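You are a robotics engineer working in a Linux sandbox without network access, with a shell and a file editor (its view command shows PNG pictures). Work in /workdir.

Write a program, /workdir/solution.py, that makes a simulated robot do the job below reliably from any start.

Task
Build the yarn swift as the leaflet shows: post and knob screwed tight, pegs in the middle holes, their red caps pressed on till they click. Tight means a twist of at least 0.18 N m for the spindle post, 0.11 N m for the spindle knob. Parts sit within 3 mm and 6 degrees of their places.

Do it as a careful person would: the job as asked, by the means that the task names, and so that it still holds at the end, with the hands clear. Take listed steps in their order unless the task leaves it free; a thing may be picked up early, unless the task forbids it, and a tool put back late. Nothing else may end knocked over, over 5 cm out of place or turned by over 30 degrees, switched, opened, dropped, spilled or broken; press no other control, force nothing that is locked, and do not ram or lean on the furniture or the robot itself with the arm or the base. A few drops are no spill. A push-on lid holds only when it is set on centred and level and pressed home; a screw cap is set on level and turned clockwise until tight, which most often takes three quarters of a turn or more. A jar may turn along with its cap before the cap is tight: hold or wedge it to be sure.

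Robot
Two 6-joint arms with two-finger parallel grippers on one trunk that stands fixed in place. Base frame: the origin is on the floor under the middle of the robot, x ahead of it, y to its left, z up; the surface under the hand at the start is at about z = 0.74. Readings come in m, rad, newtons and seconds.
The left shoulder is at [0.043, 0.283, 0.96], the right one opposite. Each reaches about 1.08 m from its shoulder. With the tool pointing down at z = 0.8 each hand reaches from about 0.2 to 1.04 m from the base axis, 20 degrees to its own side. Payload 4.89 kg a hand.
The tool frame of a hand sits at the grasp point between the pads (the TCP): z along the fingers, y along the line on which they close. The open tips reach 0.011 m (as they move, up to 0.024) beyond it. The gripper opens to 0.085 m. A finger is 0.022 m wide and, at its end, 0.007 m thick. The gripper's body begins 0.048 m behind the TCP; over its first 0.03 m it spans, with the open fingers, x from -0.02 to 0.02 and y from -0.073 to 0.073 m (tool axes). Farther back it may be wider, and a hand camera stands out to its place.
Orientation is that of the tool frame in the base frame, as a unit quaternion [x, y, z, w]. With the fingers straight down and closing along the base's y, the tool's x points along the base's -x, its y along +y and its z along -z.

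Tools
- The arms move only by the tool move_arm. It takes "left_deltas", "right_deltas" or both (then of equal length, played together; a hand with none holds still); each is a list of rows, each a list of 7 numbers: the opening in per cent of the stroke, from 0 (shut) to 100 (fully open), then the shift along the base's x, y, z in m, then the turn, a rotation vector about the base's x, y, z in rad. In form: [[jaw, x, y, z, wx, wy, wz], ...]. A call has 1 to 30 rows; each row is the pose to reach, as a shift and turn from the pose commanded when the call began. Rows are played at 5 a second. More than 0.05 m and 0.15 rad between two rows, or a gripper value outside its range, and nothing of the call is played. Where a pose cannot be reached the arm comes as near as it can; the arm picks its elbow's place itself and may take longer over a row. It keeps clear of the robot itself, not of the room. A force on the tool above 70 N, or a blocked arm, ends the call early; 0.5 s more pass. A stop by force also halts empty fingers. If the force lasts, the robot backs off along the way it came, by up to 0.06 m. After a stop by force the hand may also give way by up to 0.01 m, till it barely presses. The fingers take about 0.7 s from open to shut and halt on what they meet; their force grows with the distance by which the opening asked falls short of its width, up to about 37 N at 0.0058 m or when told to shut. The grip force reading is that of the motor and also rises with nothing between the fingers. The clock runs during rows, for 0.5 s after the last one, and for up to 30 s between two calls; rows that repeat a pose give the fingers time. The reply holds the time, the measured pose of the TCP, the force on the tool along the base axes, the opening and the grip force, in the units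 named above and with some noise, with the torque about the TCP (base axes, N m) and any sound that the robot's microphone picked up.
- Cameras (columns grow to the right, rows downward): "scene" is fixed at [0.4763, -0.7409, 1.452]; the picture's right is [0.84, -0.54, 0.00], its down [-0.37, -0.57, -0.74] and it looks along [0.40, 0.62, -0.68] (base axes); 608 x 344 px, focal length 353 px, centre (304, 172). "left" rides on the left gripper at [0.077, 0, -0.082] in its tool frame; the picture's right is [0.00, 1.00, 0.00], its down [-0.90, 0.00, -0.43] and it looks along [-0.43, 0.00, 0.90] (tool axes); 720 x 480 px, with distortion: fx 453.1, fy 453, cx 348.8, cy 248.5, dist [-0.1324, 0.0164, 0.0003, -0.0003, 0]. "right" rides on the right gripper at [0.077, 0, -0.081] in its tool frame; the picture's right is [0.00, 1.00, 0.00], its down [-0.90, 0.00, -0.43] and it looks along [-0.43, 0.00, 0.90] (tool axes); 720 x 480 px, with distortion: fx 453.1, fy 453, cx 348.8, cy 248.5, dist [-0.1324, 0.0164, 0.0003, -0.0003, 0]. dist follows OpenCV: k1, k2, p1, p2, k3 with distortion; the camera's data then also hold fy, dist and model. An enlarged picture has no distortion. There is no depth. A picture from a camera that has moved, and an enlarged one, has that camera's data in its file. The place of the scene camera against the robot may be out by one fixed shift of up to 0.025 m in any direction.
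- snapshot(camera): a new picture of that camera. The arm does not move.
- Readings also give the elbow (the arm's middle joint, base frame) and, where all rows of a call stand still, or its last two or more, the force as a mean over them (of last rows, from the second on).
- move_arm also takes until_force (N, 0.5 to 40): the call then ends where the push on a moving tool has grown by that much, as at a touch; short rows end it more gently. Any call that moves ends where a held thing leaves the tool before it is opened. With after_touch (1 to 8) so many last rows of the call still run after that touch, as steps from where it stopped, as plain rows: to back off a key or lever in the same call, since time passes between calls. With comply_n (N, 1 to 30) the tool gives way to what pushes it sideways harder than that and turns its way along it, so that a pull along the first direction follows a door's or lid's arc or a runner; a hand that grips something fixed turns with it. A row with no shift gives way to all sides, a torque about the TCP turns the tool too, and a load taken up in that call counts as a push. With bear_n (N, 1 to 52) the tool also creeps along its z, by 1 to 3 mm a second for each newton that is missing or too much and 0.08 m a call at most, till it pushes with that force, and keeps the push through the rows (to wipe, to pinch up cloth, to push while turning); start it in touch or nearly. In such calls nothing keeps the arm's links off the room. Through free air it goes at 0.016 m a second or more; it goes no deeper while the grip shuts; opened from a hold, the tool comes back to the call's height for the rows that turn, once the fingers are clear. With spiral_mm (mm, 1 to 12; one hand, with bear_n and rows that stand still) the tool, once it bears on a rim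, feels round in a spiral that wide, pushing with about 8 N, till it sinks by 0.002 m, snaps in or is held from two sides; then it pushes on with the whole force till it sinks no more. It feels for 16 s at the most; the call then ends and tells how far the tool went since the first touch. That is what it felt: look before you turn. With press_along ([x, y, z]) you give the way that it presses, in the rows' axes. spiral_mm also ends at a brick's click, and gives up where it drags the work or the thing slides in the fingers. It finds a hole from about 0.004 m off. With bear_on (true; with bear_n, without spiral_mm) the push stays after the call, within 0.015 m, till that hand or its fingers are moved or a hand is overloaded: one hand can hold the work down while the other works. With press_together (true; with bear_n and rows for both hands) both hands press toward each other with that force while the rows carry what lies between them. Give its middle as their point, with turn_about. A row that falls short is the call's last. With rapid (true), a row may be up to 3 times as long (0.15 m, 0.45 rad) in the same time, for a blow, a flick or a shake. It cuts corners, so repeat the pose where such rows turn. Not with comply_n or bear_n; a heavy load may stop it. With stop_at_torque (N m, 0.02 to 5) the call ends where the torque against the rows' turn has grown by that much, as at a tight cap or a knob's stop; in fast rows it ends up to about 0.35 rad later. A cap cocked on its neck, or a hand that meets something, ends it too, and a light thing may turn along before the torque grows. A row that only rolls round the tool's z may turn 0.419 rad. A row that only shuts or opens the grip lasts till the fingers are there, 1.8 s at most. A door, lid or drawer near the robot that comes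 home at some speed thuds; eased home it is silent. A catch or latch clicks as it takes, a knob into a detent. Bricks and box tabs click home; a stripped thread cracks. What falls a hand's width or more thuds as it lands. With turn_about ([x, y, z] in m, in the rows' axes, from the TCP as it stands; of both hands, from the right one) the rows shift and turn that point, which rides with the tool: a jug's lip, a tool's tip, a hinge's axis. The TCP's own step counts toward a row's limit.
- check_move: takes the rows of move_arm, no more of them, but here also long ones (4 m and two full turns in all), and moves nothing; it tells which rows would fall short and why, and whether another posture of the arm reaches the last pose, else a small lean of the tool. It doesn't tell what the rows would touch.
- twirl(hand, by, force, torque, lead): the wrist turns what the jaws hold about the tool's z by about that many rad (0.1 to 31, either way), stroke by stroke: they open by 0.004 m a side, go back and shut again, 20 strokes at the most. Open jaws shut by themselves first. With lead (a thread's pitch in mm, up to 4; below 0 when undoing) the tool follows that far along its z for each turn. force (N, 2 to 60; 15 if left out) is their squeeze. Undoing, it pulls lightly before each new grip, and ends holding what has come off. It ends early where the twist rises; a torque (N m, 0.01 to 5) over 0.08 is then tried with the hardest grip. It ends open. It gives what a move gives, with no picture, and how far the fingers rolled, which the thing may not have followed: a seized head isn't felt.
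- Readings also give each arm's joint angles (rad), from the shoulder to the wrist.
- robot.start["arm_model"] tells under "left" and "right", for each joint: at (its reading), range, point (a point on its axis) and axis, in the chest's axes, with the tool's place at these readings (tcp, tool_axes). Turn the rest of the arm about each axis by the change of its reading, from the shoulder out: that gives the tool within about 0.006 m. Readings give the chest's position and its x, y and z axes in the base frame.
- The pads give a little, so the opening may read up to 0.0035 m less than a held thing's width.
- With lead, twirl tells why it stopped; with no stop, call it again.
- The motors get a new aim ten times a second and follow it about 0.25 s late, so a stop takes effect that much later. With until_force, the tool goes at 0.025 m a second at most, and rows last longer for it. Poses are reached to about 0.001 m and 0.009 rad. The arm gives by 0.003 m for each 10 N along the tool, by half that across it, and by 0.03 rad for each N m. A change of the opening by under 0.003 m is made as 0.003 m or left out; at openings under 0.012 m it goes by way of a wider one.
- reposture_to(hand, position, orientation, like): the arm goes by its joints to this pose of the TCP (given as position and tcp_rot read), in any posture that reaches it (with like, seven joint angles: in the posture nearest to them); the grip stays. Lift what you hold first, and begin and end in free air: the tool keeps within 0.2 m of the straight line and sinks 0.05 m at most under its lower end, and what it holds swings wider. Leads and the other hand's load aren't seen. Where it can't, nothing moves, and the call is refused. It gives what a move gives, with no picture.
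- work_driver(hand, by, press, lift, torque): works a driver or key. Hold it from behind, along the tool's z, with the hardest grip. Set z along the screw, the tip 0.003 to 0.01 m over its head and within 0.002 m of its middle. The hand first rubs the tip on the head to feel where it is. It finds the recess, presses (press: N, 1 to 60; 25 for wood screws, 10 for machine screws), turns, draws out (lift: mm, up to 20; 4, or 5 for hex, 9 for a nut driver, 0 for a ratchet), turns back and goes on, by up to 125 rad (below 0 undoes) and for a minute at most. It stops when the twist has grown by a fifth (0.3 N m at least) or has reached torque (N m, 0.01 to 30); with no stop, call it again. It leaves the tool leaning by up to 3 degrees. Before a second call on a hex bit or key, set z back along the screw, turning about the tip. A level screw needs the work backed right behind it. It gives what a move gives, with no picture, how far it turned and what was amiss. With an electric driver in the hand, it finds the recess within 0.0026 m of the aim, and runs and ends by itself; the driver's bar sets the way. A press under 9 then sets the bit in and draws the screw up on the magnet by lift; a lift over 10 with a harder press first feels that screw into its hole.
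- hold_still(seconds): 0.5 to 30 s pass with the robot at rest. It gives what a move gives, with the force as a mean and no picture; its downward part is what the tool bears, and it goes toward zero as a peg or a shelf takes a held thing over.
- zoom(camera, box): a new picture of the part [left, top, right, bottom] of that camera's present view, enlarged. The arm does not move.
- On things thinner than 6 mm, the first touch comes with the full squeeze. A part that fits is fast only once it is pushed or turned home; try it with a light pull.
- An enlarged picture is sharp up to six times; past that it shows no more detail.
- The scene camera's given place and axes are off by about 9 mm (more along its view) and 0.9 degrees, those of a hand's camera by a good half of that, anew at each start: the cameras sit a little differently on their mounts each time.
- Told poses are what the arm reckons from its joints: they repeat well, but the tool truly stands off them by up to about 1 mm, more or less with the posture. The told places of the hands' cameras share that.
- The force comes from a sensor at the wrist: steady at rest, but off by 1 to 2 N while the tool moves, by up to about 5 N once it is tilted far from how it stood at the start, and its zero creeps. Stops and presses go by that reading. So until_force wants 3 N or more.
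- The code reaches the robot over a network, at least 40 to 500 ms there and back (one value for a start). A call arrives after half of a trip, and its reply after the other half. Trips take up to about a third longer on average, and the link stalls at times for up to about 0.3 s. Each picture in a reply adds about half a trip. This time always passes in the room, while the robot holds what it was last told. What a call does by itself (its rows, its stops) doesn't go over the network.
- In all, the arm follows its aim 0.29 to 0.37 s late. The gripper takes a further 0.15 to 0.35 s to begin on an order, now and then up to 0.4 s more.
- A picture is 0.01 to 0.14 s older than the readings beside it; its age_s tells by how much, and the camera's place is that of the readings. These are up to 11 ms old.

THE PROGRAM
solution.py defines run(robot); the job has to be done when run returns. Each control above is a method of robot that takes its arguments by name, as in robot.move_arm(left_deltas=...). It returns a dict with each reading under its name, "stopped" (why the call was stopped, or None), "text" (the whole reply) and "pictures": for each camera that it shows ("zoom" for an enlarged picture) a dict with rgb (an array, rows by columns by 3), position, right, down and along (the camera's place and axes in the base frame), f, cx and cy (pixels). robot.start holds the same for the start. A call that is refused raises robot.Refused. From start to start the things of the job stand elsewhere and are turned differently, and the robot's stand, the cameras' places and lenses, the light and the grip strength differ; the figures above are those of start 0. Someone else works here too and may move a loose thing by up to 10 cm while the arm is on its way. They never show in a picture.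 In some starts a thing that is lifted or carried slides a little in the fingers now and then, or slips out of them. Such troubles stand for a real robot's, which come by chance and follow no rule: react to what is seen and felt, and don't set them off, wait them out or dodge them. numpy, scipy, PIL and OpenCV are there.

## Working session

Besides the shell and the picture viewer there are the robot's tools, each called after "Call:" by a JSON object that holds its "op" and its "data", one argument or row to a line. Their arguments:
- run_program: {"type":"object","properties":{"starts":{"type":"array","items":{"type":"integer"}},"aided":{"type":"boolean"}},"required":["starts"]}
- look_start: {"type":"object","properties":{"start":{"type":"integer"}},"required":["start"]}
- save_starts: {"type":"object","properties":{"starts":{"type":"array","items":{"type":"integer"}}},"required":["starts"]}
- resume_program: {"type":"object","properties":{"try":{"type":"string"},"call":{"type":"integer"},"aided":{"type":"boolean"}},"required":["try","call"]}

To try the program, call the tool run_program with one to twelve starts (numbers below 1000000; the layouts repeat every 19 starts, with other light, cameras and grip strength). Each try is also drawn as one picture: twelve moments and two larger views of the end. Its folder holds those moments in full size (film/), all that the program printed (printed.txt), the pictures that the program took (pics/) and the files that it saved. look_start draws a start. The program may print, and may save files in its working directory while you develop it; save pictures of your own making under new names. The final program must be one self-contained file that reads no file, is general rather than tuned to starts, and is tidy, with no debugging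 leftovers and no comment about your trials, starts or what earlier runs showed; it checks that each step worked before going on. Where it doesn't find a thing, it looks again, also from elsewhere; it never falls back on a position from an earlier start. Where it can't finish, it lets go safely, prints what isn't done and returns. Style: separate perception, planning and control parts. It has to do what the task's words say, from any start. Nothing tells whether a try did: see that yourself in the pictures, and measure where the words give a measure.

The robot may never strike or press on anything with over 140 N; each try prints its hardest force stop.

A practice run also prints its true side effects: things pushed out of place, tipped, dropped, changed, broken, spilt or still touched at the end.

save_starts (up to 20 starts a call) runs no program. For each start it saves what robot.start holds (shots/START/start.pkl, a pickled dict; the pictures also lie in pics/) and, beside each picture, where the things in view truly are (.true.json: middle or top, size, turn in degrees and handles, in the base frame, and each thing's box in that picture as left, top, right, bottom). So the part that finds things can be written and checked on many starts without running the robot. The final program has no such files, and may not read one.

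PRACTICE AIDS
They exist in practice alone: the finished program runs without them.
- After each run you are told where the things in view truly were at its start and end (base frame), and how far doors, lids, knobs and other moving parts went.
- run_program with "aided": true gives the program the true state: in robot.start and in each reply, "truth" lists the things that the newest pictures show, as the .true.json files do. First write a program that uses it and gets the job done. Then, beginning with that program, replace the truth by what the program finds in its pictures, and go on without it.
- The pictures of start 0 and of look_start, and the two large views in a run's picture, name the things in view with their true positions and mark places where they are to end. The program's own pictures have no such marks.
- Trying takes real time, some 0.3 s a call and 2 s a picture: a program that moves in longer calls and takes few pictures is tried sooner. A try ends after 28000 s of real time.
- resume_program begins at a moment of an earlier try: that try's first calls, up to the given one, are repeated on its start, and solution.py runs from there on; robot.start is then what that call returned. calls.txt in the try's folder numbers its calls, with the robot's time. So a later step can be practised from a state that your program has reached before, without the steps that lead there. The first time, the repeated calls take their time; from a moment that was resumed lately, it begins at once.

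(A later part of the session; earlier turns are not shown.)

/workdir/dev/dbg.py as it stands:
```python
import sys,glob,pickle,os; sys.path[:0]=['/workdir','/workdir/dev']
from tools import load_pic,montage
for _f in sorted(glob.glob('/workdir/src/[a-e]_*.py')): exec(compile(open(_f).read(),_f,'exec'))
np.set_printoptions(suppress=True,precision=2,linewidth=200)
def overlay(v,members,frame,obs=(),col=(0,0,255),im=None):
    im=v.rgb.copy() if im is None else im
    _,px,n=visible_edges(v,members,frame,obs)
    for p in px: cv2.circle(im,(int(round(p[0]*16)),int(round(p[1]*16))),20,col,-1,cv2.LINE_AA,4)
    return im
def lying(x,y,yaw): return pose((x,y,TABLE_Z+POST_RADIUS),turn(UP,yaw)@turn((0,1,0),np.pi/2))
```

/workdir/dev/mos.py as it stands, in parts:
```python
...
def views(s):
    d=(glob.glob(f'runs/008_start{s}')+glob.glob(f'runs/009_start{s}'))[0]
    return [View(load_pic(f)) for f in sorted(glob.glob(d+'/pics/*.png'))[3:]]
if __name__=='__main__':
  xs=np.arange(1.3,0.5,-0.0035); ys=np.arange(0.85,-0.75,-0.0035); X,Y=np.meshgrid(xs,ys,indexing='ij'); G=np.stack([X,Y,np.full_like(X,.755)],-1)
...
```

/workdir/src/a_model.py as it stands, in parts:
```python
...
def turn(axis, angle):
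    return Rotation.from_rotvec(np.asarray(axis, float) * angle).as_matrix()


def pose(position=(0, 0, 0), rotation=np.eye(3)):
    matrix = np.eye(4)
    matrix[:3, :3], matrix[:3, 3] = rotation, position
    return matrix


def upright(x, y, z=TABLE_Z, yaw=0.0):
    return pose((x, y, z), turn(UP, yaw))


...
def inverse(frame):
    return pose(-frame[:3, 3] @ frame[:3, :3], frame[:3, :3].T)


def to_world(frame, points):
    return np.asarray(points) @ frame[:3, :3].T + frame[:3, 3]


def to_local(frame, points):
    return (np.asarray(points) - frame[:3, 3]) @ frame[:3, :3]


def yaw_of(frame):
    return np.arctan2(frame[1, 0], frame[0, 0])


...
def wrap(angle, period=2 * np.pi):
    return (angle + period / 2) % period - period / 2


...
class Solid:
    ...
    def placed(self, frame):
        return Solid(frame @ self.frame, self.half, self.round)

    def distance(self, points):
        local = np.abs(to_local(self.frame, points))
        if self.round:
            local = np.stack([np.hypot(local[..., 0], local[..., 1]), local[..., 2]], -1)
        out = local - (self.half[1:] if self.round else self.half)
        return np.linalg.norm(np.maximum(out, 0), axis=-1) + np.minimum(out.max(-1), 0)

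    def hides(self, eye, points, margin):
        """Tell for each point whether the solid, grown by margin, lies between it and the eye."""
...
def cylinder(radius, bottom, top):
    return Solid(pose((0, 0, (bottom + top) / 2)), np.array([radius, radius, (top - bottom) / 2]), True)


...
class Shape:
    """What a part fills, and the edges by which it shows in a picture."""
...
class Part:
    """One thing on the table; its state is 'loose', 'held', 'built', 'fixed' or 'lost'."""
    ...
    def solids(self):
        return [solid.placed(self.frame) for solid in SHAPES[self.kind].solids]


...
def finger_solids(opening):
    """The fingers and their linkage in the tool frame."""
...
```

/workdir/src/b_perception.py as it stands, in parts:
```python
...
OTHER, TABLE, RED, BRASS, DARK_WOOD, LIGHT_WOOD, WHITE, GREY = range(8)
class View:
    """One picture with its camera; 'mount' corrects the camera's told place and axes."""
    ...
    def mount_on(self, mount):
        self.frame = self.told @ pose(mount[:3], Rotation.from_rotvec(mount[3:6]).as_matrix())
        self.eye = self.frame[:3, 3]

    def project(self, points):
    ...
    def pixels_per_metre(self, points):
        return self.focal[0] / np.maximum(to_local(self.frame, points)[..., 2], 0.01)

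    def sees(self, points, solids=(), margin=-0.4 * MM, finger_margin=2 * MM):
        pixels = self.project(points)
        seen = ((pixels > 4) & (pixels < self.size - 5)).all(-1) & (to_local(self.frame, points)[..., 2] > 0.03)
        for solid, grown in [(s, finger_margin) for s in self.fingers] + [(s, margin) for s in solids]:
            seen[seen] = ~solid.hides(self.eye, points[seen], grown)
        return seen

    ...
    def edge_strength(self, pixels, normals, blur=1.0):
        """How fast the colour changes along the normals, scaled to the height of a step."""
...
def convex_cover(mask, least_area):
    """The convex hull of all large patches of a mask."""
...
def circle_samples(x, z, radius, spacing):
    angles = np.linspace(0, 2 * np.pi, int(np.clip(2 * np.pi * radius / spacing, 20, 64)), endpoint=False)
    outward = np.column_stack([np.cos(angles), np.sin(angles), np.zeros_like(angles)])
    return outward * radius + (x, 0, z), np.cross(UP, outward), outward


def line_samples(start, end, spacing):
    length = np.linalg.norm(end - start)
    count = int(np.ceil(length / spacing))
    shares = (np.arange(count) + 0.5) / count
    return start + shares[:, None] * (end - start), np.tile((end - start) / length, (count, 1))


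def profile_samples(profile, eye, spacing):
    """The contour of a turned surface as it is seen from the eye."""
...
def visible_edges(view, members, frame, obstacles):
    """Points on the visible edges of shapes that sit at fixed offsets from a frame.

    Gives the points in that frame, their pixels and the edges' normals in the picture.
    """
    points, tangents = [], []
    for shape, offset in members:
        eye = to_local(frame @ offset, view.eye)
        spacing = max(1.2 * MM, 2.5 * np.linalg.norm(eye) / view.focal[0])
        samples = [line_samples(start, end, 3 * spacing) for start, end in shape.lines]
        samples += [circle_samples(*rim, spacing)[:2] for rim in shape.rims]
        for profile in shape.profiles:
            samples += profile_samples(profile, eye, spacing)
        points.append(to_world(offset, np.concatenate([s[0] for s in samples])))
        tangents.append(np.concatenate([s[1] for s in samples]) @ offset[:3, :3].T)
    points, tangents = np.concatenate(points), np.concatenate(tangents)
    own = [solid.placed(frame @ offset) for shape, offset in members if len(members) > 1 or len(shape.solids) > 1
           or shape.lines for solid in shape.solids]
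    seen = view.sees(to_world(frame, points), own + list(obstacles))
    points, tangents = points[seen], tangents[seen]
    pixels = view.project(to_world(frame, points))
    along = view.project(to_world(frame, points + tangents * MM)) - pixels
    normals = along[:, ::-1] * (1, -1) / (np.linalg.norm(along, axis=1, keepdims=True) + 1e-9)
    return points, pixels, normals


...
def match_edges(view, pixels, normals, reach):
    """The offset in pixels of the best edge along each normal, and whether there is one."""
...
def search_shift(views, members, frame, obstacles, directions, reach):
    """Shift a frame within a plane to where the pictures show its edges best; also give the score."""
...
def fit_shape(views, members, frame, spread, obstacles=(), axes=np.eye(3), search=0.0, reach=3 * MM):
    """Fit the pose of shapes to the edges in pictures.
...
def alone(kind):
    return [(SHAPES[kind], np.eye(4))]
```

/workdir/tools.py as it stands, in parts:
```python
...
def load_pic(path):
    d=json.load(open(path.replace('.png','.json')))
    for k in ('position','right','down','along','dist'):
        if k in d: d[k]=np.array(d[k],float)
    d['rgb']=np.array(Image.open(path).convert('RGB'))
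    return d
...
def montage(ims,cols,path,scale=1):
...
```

View /tmp/a.png

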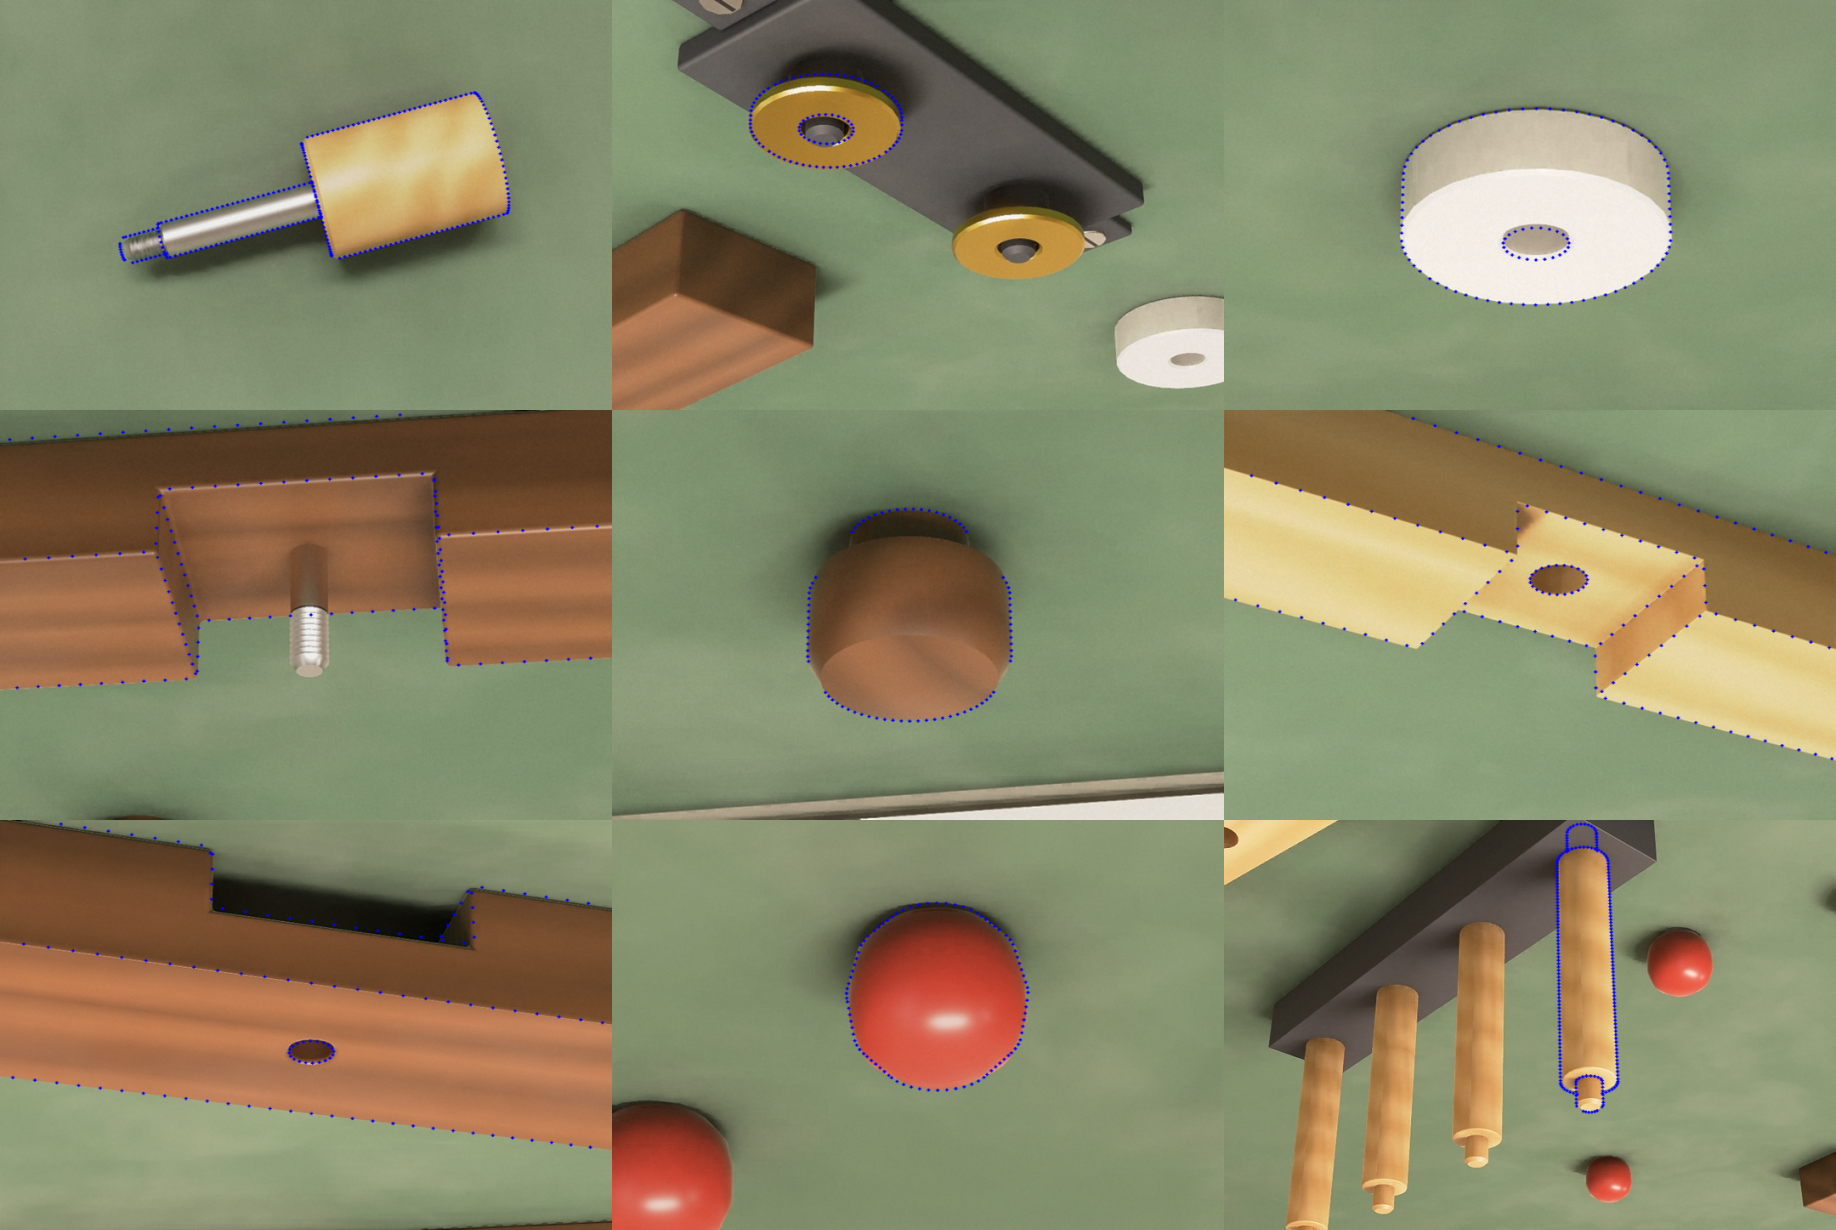

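```bash
cd /workdir; python3 - <<'EOF'
s=open('src/b_perception.py').read()
a=s.index("    points, tangents = [], []\n    for shape, offset in members:"); b=s.index("    pixels = view.project(to_world(frame, points))\n    along")
s=s[:a]+'''    own, points, tangents, owners = [], [], [], []
    for shape, offset in members:
        eye = to_local(frame @ offset, view.eye)
        spacing = max(1.2 * MM, 2.5 * np.linalg.norm(eye) / view.focal[0])
        samples = [(-1, line_samples(start, end, 3 * spacing)) for start, end in shape.lines]
        samples += [(-1, circle_samples(*rim, spacing)) for rim in shape.rims]
        for i, profile in enumerate(shape.profiles):
            samples += [(len(own) + i, sample) for sample in profile_samples(profile, eye, spacing)]
        for owner, sample in samples:
            points.append(to_world(offset, sample[0]))
            tangents.append(sample[1] @ offset[:3, :3].T)
            owners.append(np.full(len(sample[0]), owner))
        own += [solid.placed(frame @ offset) for solid in shape.solids]
    points, tangents, owners = np.concatenate(points), np.concatenate(tangents), np.concatenate(owners)
    seen = view.sees(to_world(frame, points), obstacles)
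    for i, solid in enumerate(own):
        seen &= (owners == i) | ~solid.hides(view.eye, to_world(frame, points), -0.3 * MM)
    points, tangents = points[seen], tangents[seen]
'''+s[b:]
s+='''

def lying(kind, x, y, yaw):
    """The pose of a turned part on its side, with the middle of its body at x, y."""
    body = max(SHAPES[kind].solids, key=lambda solid: solid.half[0])
    rotation = turn(UP, yaw) @ turn((0, 1, 0), np.pi / 2)
    return pose(np.array([x, y, TABLE_Z + body.half[0]]) - rotation @ body.frame[:3, 3], rotation)


ON_TABLE = (5 * MM, 5 * MM, 0, 0, 0, 0.1)


# --------------------------------------------------------------------------------------
# Searching the table
# --------------------------------------------------------------------------------------

class TopView:
    """The materials on a level plane over the table, pooled from several views."""
    CELL = 2.5 * MM

    def __init__(self, views, obstacles=(), z=TABLE_Z + 0.016, xs=(0.45, 1.35), ys=(-0.85, 0.9)):
        grid = np.meshgrid(np.arange(*xs, self.CELL), np.arange(*ys, self.CELL), [z], indexing="ij")
        self.points = np.stack(grid, -1)[:, :, 0]
        votes = np.zeros(self.points.shape[:2] + (8,), np.float32)
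        for view in views:
            seen = view.sees(self.points, obstacles, 3 * MM, 6 * MM)
            pixels = np.rint(view.project(self.points[seen])).astype(int)
            rays = self.points[seen] - view.eye
            steepness = (rays[:, 2] / np.linalg.norm(rays, axis=1)) ** 4
            votes[(*np.nonzero(seen), view.materials()[pixels[:, 1], pixels[:, 0]])] += steepness
        self.seen = votes.sum(2) > 0
        self.shares = votes / np.maximum(votes.sum(2, keepdims=True), 1e-6)

    def erase(self, solids, margin):
        """Take known things out of the further search."""
        for solid in solids:
            level = self.points.copy()
            level[..., 2] = solid.frame[2, 3]
            self.shares[solid.distance(level) < margin] = 0

    def best_place(self, materials, length, width, ring=8 * MM):
        """Where a patch of this size fills best and its surround least: score, x, y and yaw.

        Without a width the patch is a disc as wide as length.
        """
        filled = self.shares[..., list(materials)].sum(2)
        count = int(np.hypot(length, width or 0) / 2 / self.CELL + ring / self.CELL) + 2
        x, y = np.mgrid[-count:count + 1, -count:count + 1] * self.CELL
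        best = (-1.0, 0.0, 0.0, 0.0)
        for yaw in np.arange(0, np.pi, width / length / 2) if width else [0.0]:
            along, across = x * np.cos(yaw) + y * np.sin(yaw), y * np.cos(yaw) - x * np.sin(yaw)
            out = np.maximum(abs(along) - length / 2, abs(across) - width / 2) if width else np.hypot(x, y) - length / 2
            inside, around = out < 0, (out > 3 * MM) & (out < 3 * MM + ring)
            kernel = inside / inside.sum() - around / around.sum()
            score = cv2.filter2D(filled, -1, kernel.astype(np.float32), borderType=cv2.BORDER_CONSTANT)
            cell = np.unravel_index(score.argmax(), score.shape)
            best = max(best, (float(score[cell]), *self.points[cell][:2], yaw))
        return best


def find_table_edge(views):
    """The x of the table's front edge."""
    top = TopView(views, z=TABLE_Z, ys=(-0.4, 0.4))
    return float(top.points[np.argmax(top.shares[..., TABLE].mean(1) > 0.4), 0, 0])


def find_leaflet(views):
    """The leaflet as a slab that leans back from its lower edge, or None."""
    top = TopView(views, z=TABLE_Z)
    paper = convex_cover(top.shares[..., WHITE] > 0.4, 800)
    if not paper.any():
        return None
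    contour = cv2.findContours(paper.astype(np.uint8), cv2.RETR_EXTERNAL, cv2.CHAIN_APPROX_NONE)[0][0]
    corners = cv2.approxPolyDP(contour, 4, True)[:, 0]
    corners = top.points[corners[:, 1], corners[:, 0]]
    sides = [(a, b) for a, b in zip(corners, np.roll(corners, 1, 0)) if abs(a[1] - b[1]) > max(abs(a[0] - b[0]), 0.15)]
    if not sides:
        return None
    a, b = min(sides, key=lambda side: side[0][0] + side[1][0])
    half = np.linalg.norm(b - a) / 2 + 0.015
    yaw = wrap(np.arctan2(b[1] - a[1], b[0] - a[0]) - np.pi / 2, np.pi)
    return box((0, -half, -0.15), (0.2, half, 0.32)).placed(pose((a + b) / 2, turn(UP, yaw) @ turn((0, 1, 0), 0.4)))


def find_washers(views):
    """Rough poses of the two washers on their holder."""
    top = TopView(views)
    frames = []
    for _ in range(2):
        score, x, y, _ = top.best_place([BRASS], 0.028, None)
        if score > 0.2:
            frames.append(upright(x, y, TABLE_Z + HOLDER_SEAT))
            top.erase([cylinder(0.03, 0, 0.01).placed(frames[-1])], 0)
    return frames


def fit_from_afar(views, kind, guesses, obstacles):
    """Fit the best of several guesses to wide pictures."""
    scored = [search_shift(views, alone(kind), guess, obstacles, np.eye(3)[:2], 10 * MM) for guess in guesses]
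    frame, _ = max(scored, key=lambda pair: pair[1])
    return fit_shape(views, alone(kind), frame, ON_TABLE, obstacles, reach=5 * MM)


def notch_evidence(views, kind, frame, obstacles):
    """How strongly edges run across the top of a bar where an open notch would have them."""
    shape = SHAPES[kind]
    _, side, height = shape.solids[0].half
    gap = abs(shape.solids[0].frame[0, 3]) - shape.solids[0].half[0]
    marks = Shape([], [(np.array([x, -side * 0.7, 2 * height]), np.array([x, side * 0.7, 2 * height])) for x in (-gap, gap)])
    strengths = [0.0]
    for view in views:
        points, pixels, normals = visible_edges(view, [(marks, np.eye(4))], frame, obstacles)
        if len(points) >= 4:
            across = pixels[:, None] + normals[:, None] * np.arange(-2, 2.1, 0.5)[:, None]
            strengths.append(view.edge_strength(across, normals).max(1).mean())
    return max(strengths)


def find_bars(top, views, kinds, material, obstacles):
    """Find those of a pair of bars that are named in kinds: a dict of their poses."""
    if not kinds:
        return {}
    whole = SHAPES[kinds[0]].solids[2].half
    frames = []
    for _ in kinds:
        score, x, y, yaw = top.best_place(material, 2 * whole[0], 2 * whole[1])
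        if score > 0.35:
            frames.append(fit_shape(views, alone(kinds[0]), upright(x, y, yaw=yaw), ON_TABLE, obstacles, reach=8 * MM).frame)
            top.erase(Part(kinds[0], frames[-1]).solids(), 7 * MM)
    frames.sort(key=lambda frame: -notch_evidence(views, kinds[0], frame, obstacles))
    if len(frames) < len(kinds):
        return {}
    return {kind: fit_shape(views, alone(kind), frame, ON_TABLE, obstacles).frame for kind, frame in zip(kinds, frames)}


def find_rack(views, obstacles):
    """The pose of the peg rack, or None."""
    top = TopView(views, obstacles)
    length, width, _ = 2 * SHAPES["rack"].solids[0].half
    score, x, y, yaw = top.best_place([GREY], length, width)
    if score < 0.15:
        return None
    members = alone("rack") + [(SHAPES["peg"], seat) for seat in rack_seats(np.eye(4))]
    return fit_shape(views, members, upright(x, y, yaw=yaw), (0.02, 0.01, 0, 0, 0, 0.1), obstacles, search=0.025, reach=5 * MM).frame


def rack_seats(rack):
    return [rack @ pose(((i - 1.5) * RACK_PITCH, 0, RACK_HEIGHT)) for i in range(4)]


SMALL_PARTS = {"cap": ([RED], 0.024), "washer": ([BRASS], 0.028), "knob": ([DARK_WOOD], 0.031),
               "spacer": ([WHITE], 0.036), "post": ([LIGHT_WOOD, WHITE], 0.036)}


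def find_small(top, views, kind, obstacles):
    """The pose of one more small part of this kind on the table, or None."""
    materials, size = SMALL_PARTS[kind]
    for _ in range(3):
        score, x, y, _ = top.best_place(materials, size, None)
        if score < 0.2:
            break
        guesses = [upright(x, y)]
        if kind == "post":
            guesses += [lying(kind, x, y, yaw) for yaw in np.arange(0, 2 * np.pi, np.pi / 8)]
        fit = fit_from_afar(views, kind, guesses, obstacles)
        top.erase([cylinder(size / 2, 0, 0.01).placed(upright(x, y))], 6 * MM)
        if fit.support > 0.4:
            return fit.frame
    return None


# --------------------------------------------------------------------------------------
# Calibrating a hand's camera
# --------------------------------------------------------------------------------------

def calibrate(views, washers, mount):
    """Find how a camera truly sits on its hand, from several views of the two washers.

    Gives the mount, the washers' poses and the share of their edges that agree with both.
    """
    values = np.concatenate([mount, *[frame[:3, 3] for frame in washers]])
    expected = np.concatenate([np.zeros(6), values[6:]])
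    spread = np.array([6 * MM] * 3 + [0.01] * 3 + [0.02, 0.02, 0.001] * 2)
    support = 0.0
    for search, tolerance in ((12 * MM, 0.5 * MM), (3 * MM, 0.2 * MM), (0, 0.1 * MM)):
        matches, count = [], 1
        for view, i in itertools.product(views, (0, 1)):
            view.mount_on(values)
            frame = pose(values[6 + 3 * i:9 + 3 * i])
            fit = fit_shape([view], alone("washer"), frame, (0.01, 0.01, 0, 0, 0, 0), search=search, reach=1.5 * MM)
            points, pixels, normals = visible_edges(view, alone("washer"), fit.frame, ())
            count += len(points)
            if fit.support > 0.4 and len(points) > 30:
                scale = view.pixels_per_metre(to_world(fit.frame, points))
                offsets, found = match_edges(view, pixels, normals, np.maximum(0.7 * MM * scale, 2.0))
                edges = pixels + normals * offsets[:, None]
                matches.append((view, i, points[found], edges[found], normals[found], scale[found]))

        def errors(values):
            rows = []
            for view, i, points, edges, normals, scale in matches:
                view.mount_on(values)
                pixels = view.project(points + values[6 + 3 * i:9 + 3 * i])
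                rows.append(((edges - pixels) * normals).sum(1) / scale / tolerance)
            return np.concatenate(rows + [(values - expected) / spread])

        values = least_squares(errors, values, loss="soft_l1", x_scale=spread).x
        support = float((np.abs(errors(values)[:-12]) * tolerance < 0.5 * MM).sum() / count)
    return values[:6], [pose(values[6:9]), pose(values[9:12])], support
'''
open('src/b_perception.py','w').write(s)
EOF
cat > dev/t2.py <<'EOF'
from dbg import *
import time
def views(s):
    d=(glob.glob(f'runs/008_start{s}')+glob.glob(f'runs/009_start{s}'))[0]; out=[]
    for f in sorted(glob.glob(d+'/pics/*.png'))[3:]:
        p=load_pic(f); v=View(p); tool=v.told@inverse(pose((.077,0,-.082),np.array([[0,-.902,-.432],[1,0,0],[0,-.432,.902]])))
        v.fingers=[b.placed(tool) for b in finger_solids(.085)]; out.append(v)
    return out
def work(s):
    t=time.time(); V=views(s); W=find_washers(V); edge=find_table_edge(V); leaf=find_leaflet(V)
    obs=[leaf]; hold=upright(*((W[0]+W[1])/2)[:2,3]); parts=[Part('washer',w) for w in W]+[Part('holder',hold)]
    obs+=[x for p in parts for x in p.solids()]
    rack=find_rack(V,obs); parts+=[Part('rack',rack)]+[Part('peg',f) for f in rack_seats(rack)]
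    obs=[leaf]+[x for p in parts for x in p.solids()]
    top=TopView(V,obs); sup=[]
    for kinds,m in ((BARS[:2],[DARK_WOOD]),(BARS[2:],[LIGHT_WOOD,WHITE])):
        for k,f in find_bars(top,V,kinds,m,obs).items(): parts.append(Part(k,f)); sup.append(round(notch_evidence(V,k,f,obs),2))
    for k in ['cap']*4+['knob','spacer','post']:
        f=find_small(top,V,k,obs)
        if f is None: print(s,'MISSING',k)
        else: parts.append(Part(k,f))
    ss=[round(fit_shape(V,alone(p.kind),p.frame,ON_TABLE,obs).support,2) for p in parts[-7:]]
    print(s,round(edge,3),rack[:2,3].round(3).tolist(),round(yaw_of(rack),2),[float(x) for x in sup],ss,round(time.time()-t,1),flush=True)
    xs=np.arange(1.3,0.5,-0.0035); ys=np.arange(0.85,-0.75,-0.0035); X,Y=np.meshgrid(xs,ys,indexing='ij'); G=np.stack([X,Y,np.full_like(X,.755)],-1)
    best=np.full(X.shape,9.); out=np.zeros(X.shape+(3,),np.uint8)
    for v in V:
        uv=v.project(G).astype(np.float32); d=np.where(v.sees(G,(),0,.006),np.linalg.norm(G-v.eye,axis=-1),9); im=cv2.remap(v.rgb,uv[...,0],uv[...,1],cv2.INTER_LINEAR); out[d<best]=im[d<best]; best=np.minimum(best,d)
    for p in parts+[None]:
        for so in (p.solids() if p else [leaf]):
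            L=G.copy(); L[...,2]=so.frame[2,3] if p else .745; m=(so.distance(L)<0.002).astype(np.uint8)
            cs,_=cv2.findContours(m,cv2.RETR_EXTERNAL,cv2.CHAIN_APPROX_NONE); cv2.drawContours(out,cs,-1,(255,0,255) if p and (p.kind.startswith('lower') or p.kind in('knob',)) else (0,255,255) if p and p.kind=='spacer' else (0,0,255),1)
    cv2.putText(out,str(s),(5,20),0,0.7,(255,255,0),2)
    return out
if __name__=='__main__':
    from multiprocessing import Pool
    cv2.setNumThreads(1)
    with Pool(2) as P: ims=P.map(work,range(19))
    montage(ims,4,'/tmp/a.png')
EOF
export OMP_NUM_THREADS=1 OPENBLAS_NUM_THREADS=1; time python3 dev/t2.py
```

```text
multiprocessing.pool.RemoteTraceback: 
"""
Traceback (most recent call last):
  File "/workdir/dev/t2.py", line 19, in work
    f=find_small(top,V,k,obs)
  File "/workdir/src/b_perception.py", line 414, in find_small
    guesses += [lying(kind, x, y, yaw) for yaw in np.arange(0, 2 * np.pi, np.pi / 8)]
                ~~~~~^^^^^^^^^^^^^^^^^
TypeError: lying() takes 3 positional arguments but 4 were given
"""

The above exception was the direct cause of the following exception:

Traceback (most recent call last):
  File "/workdir/dev/t2.py", line 37, in <module>
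    with Pool(2) as P: ims=P.map(work,range(19))
                           ~~~~~^^^^^^^^^^^^^^^^
TypeError: lying() takes 3 positional arguments but 4 were given

real	0m44.649s
user	1m15.942s
sys	0m1.594s
```

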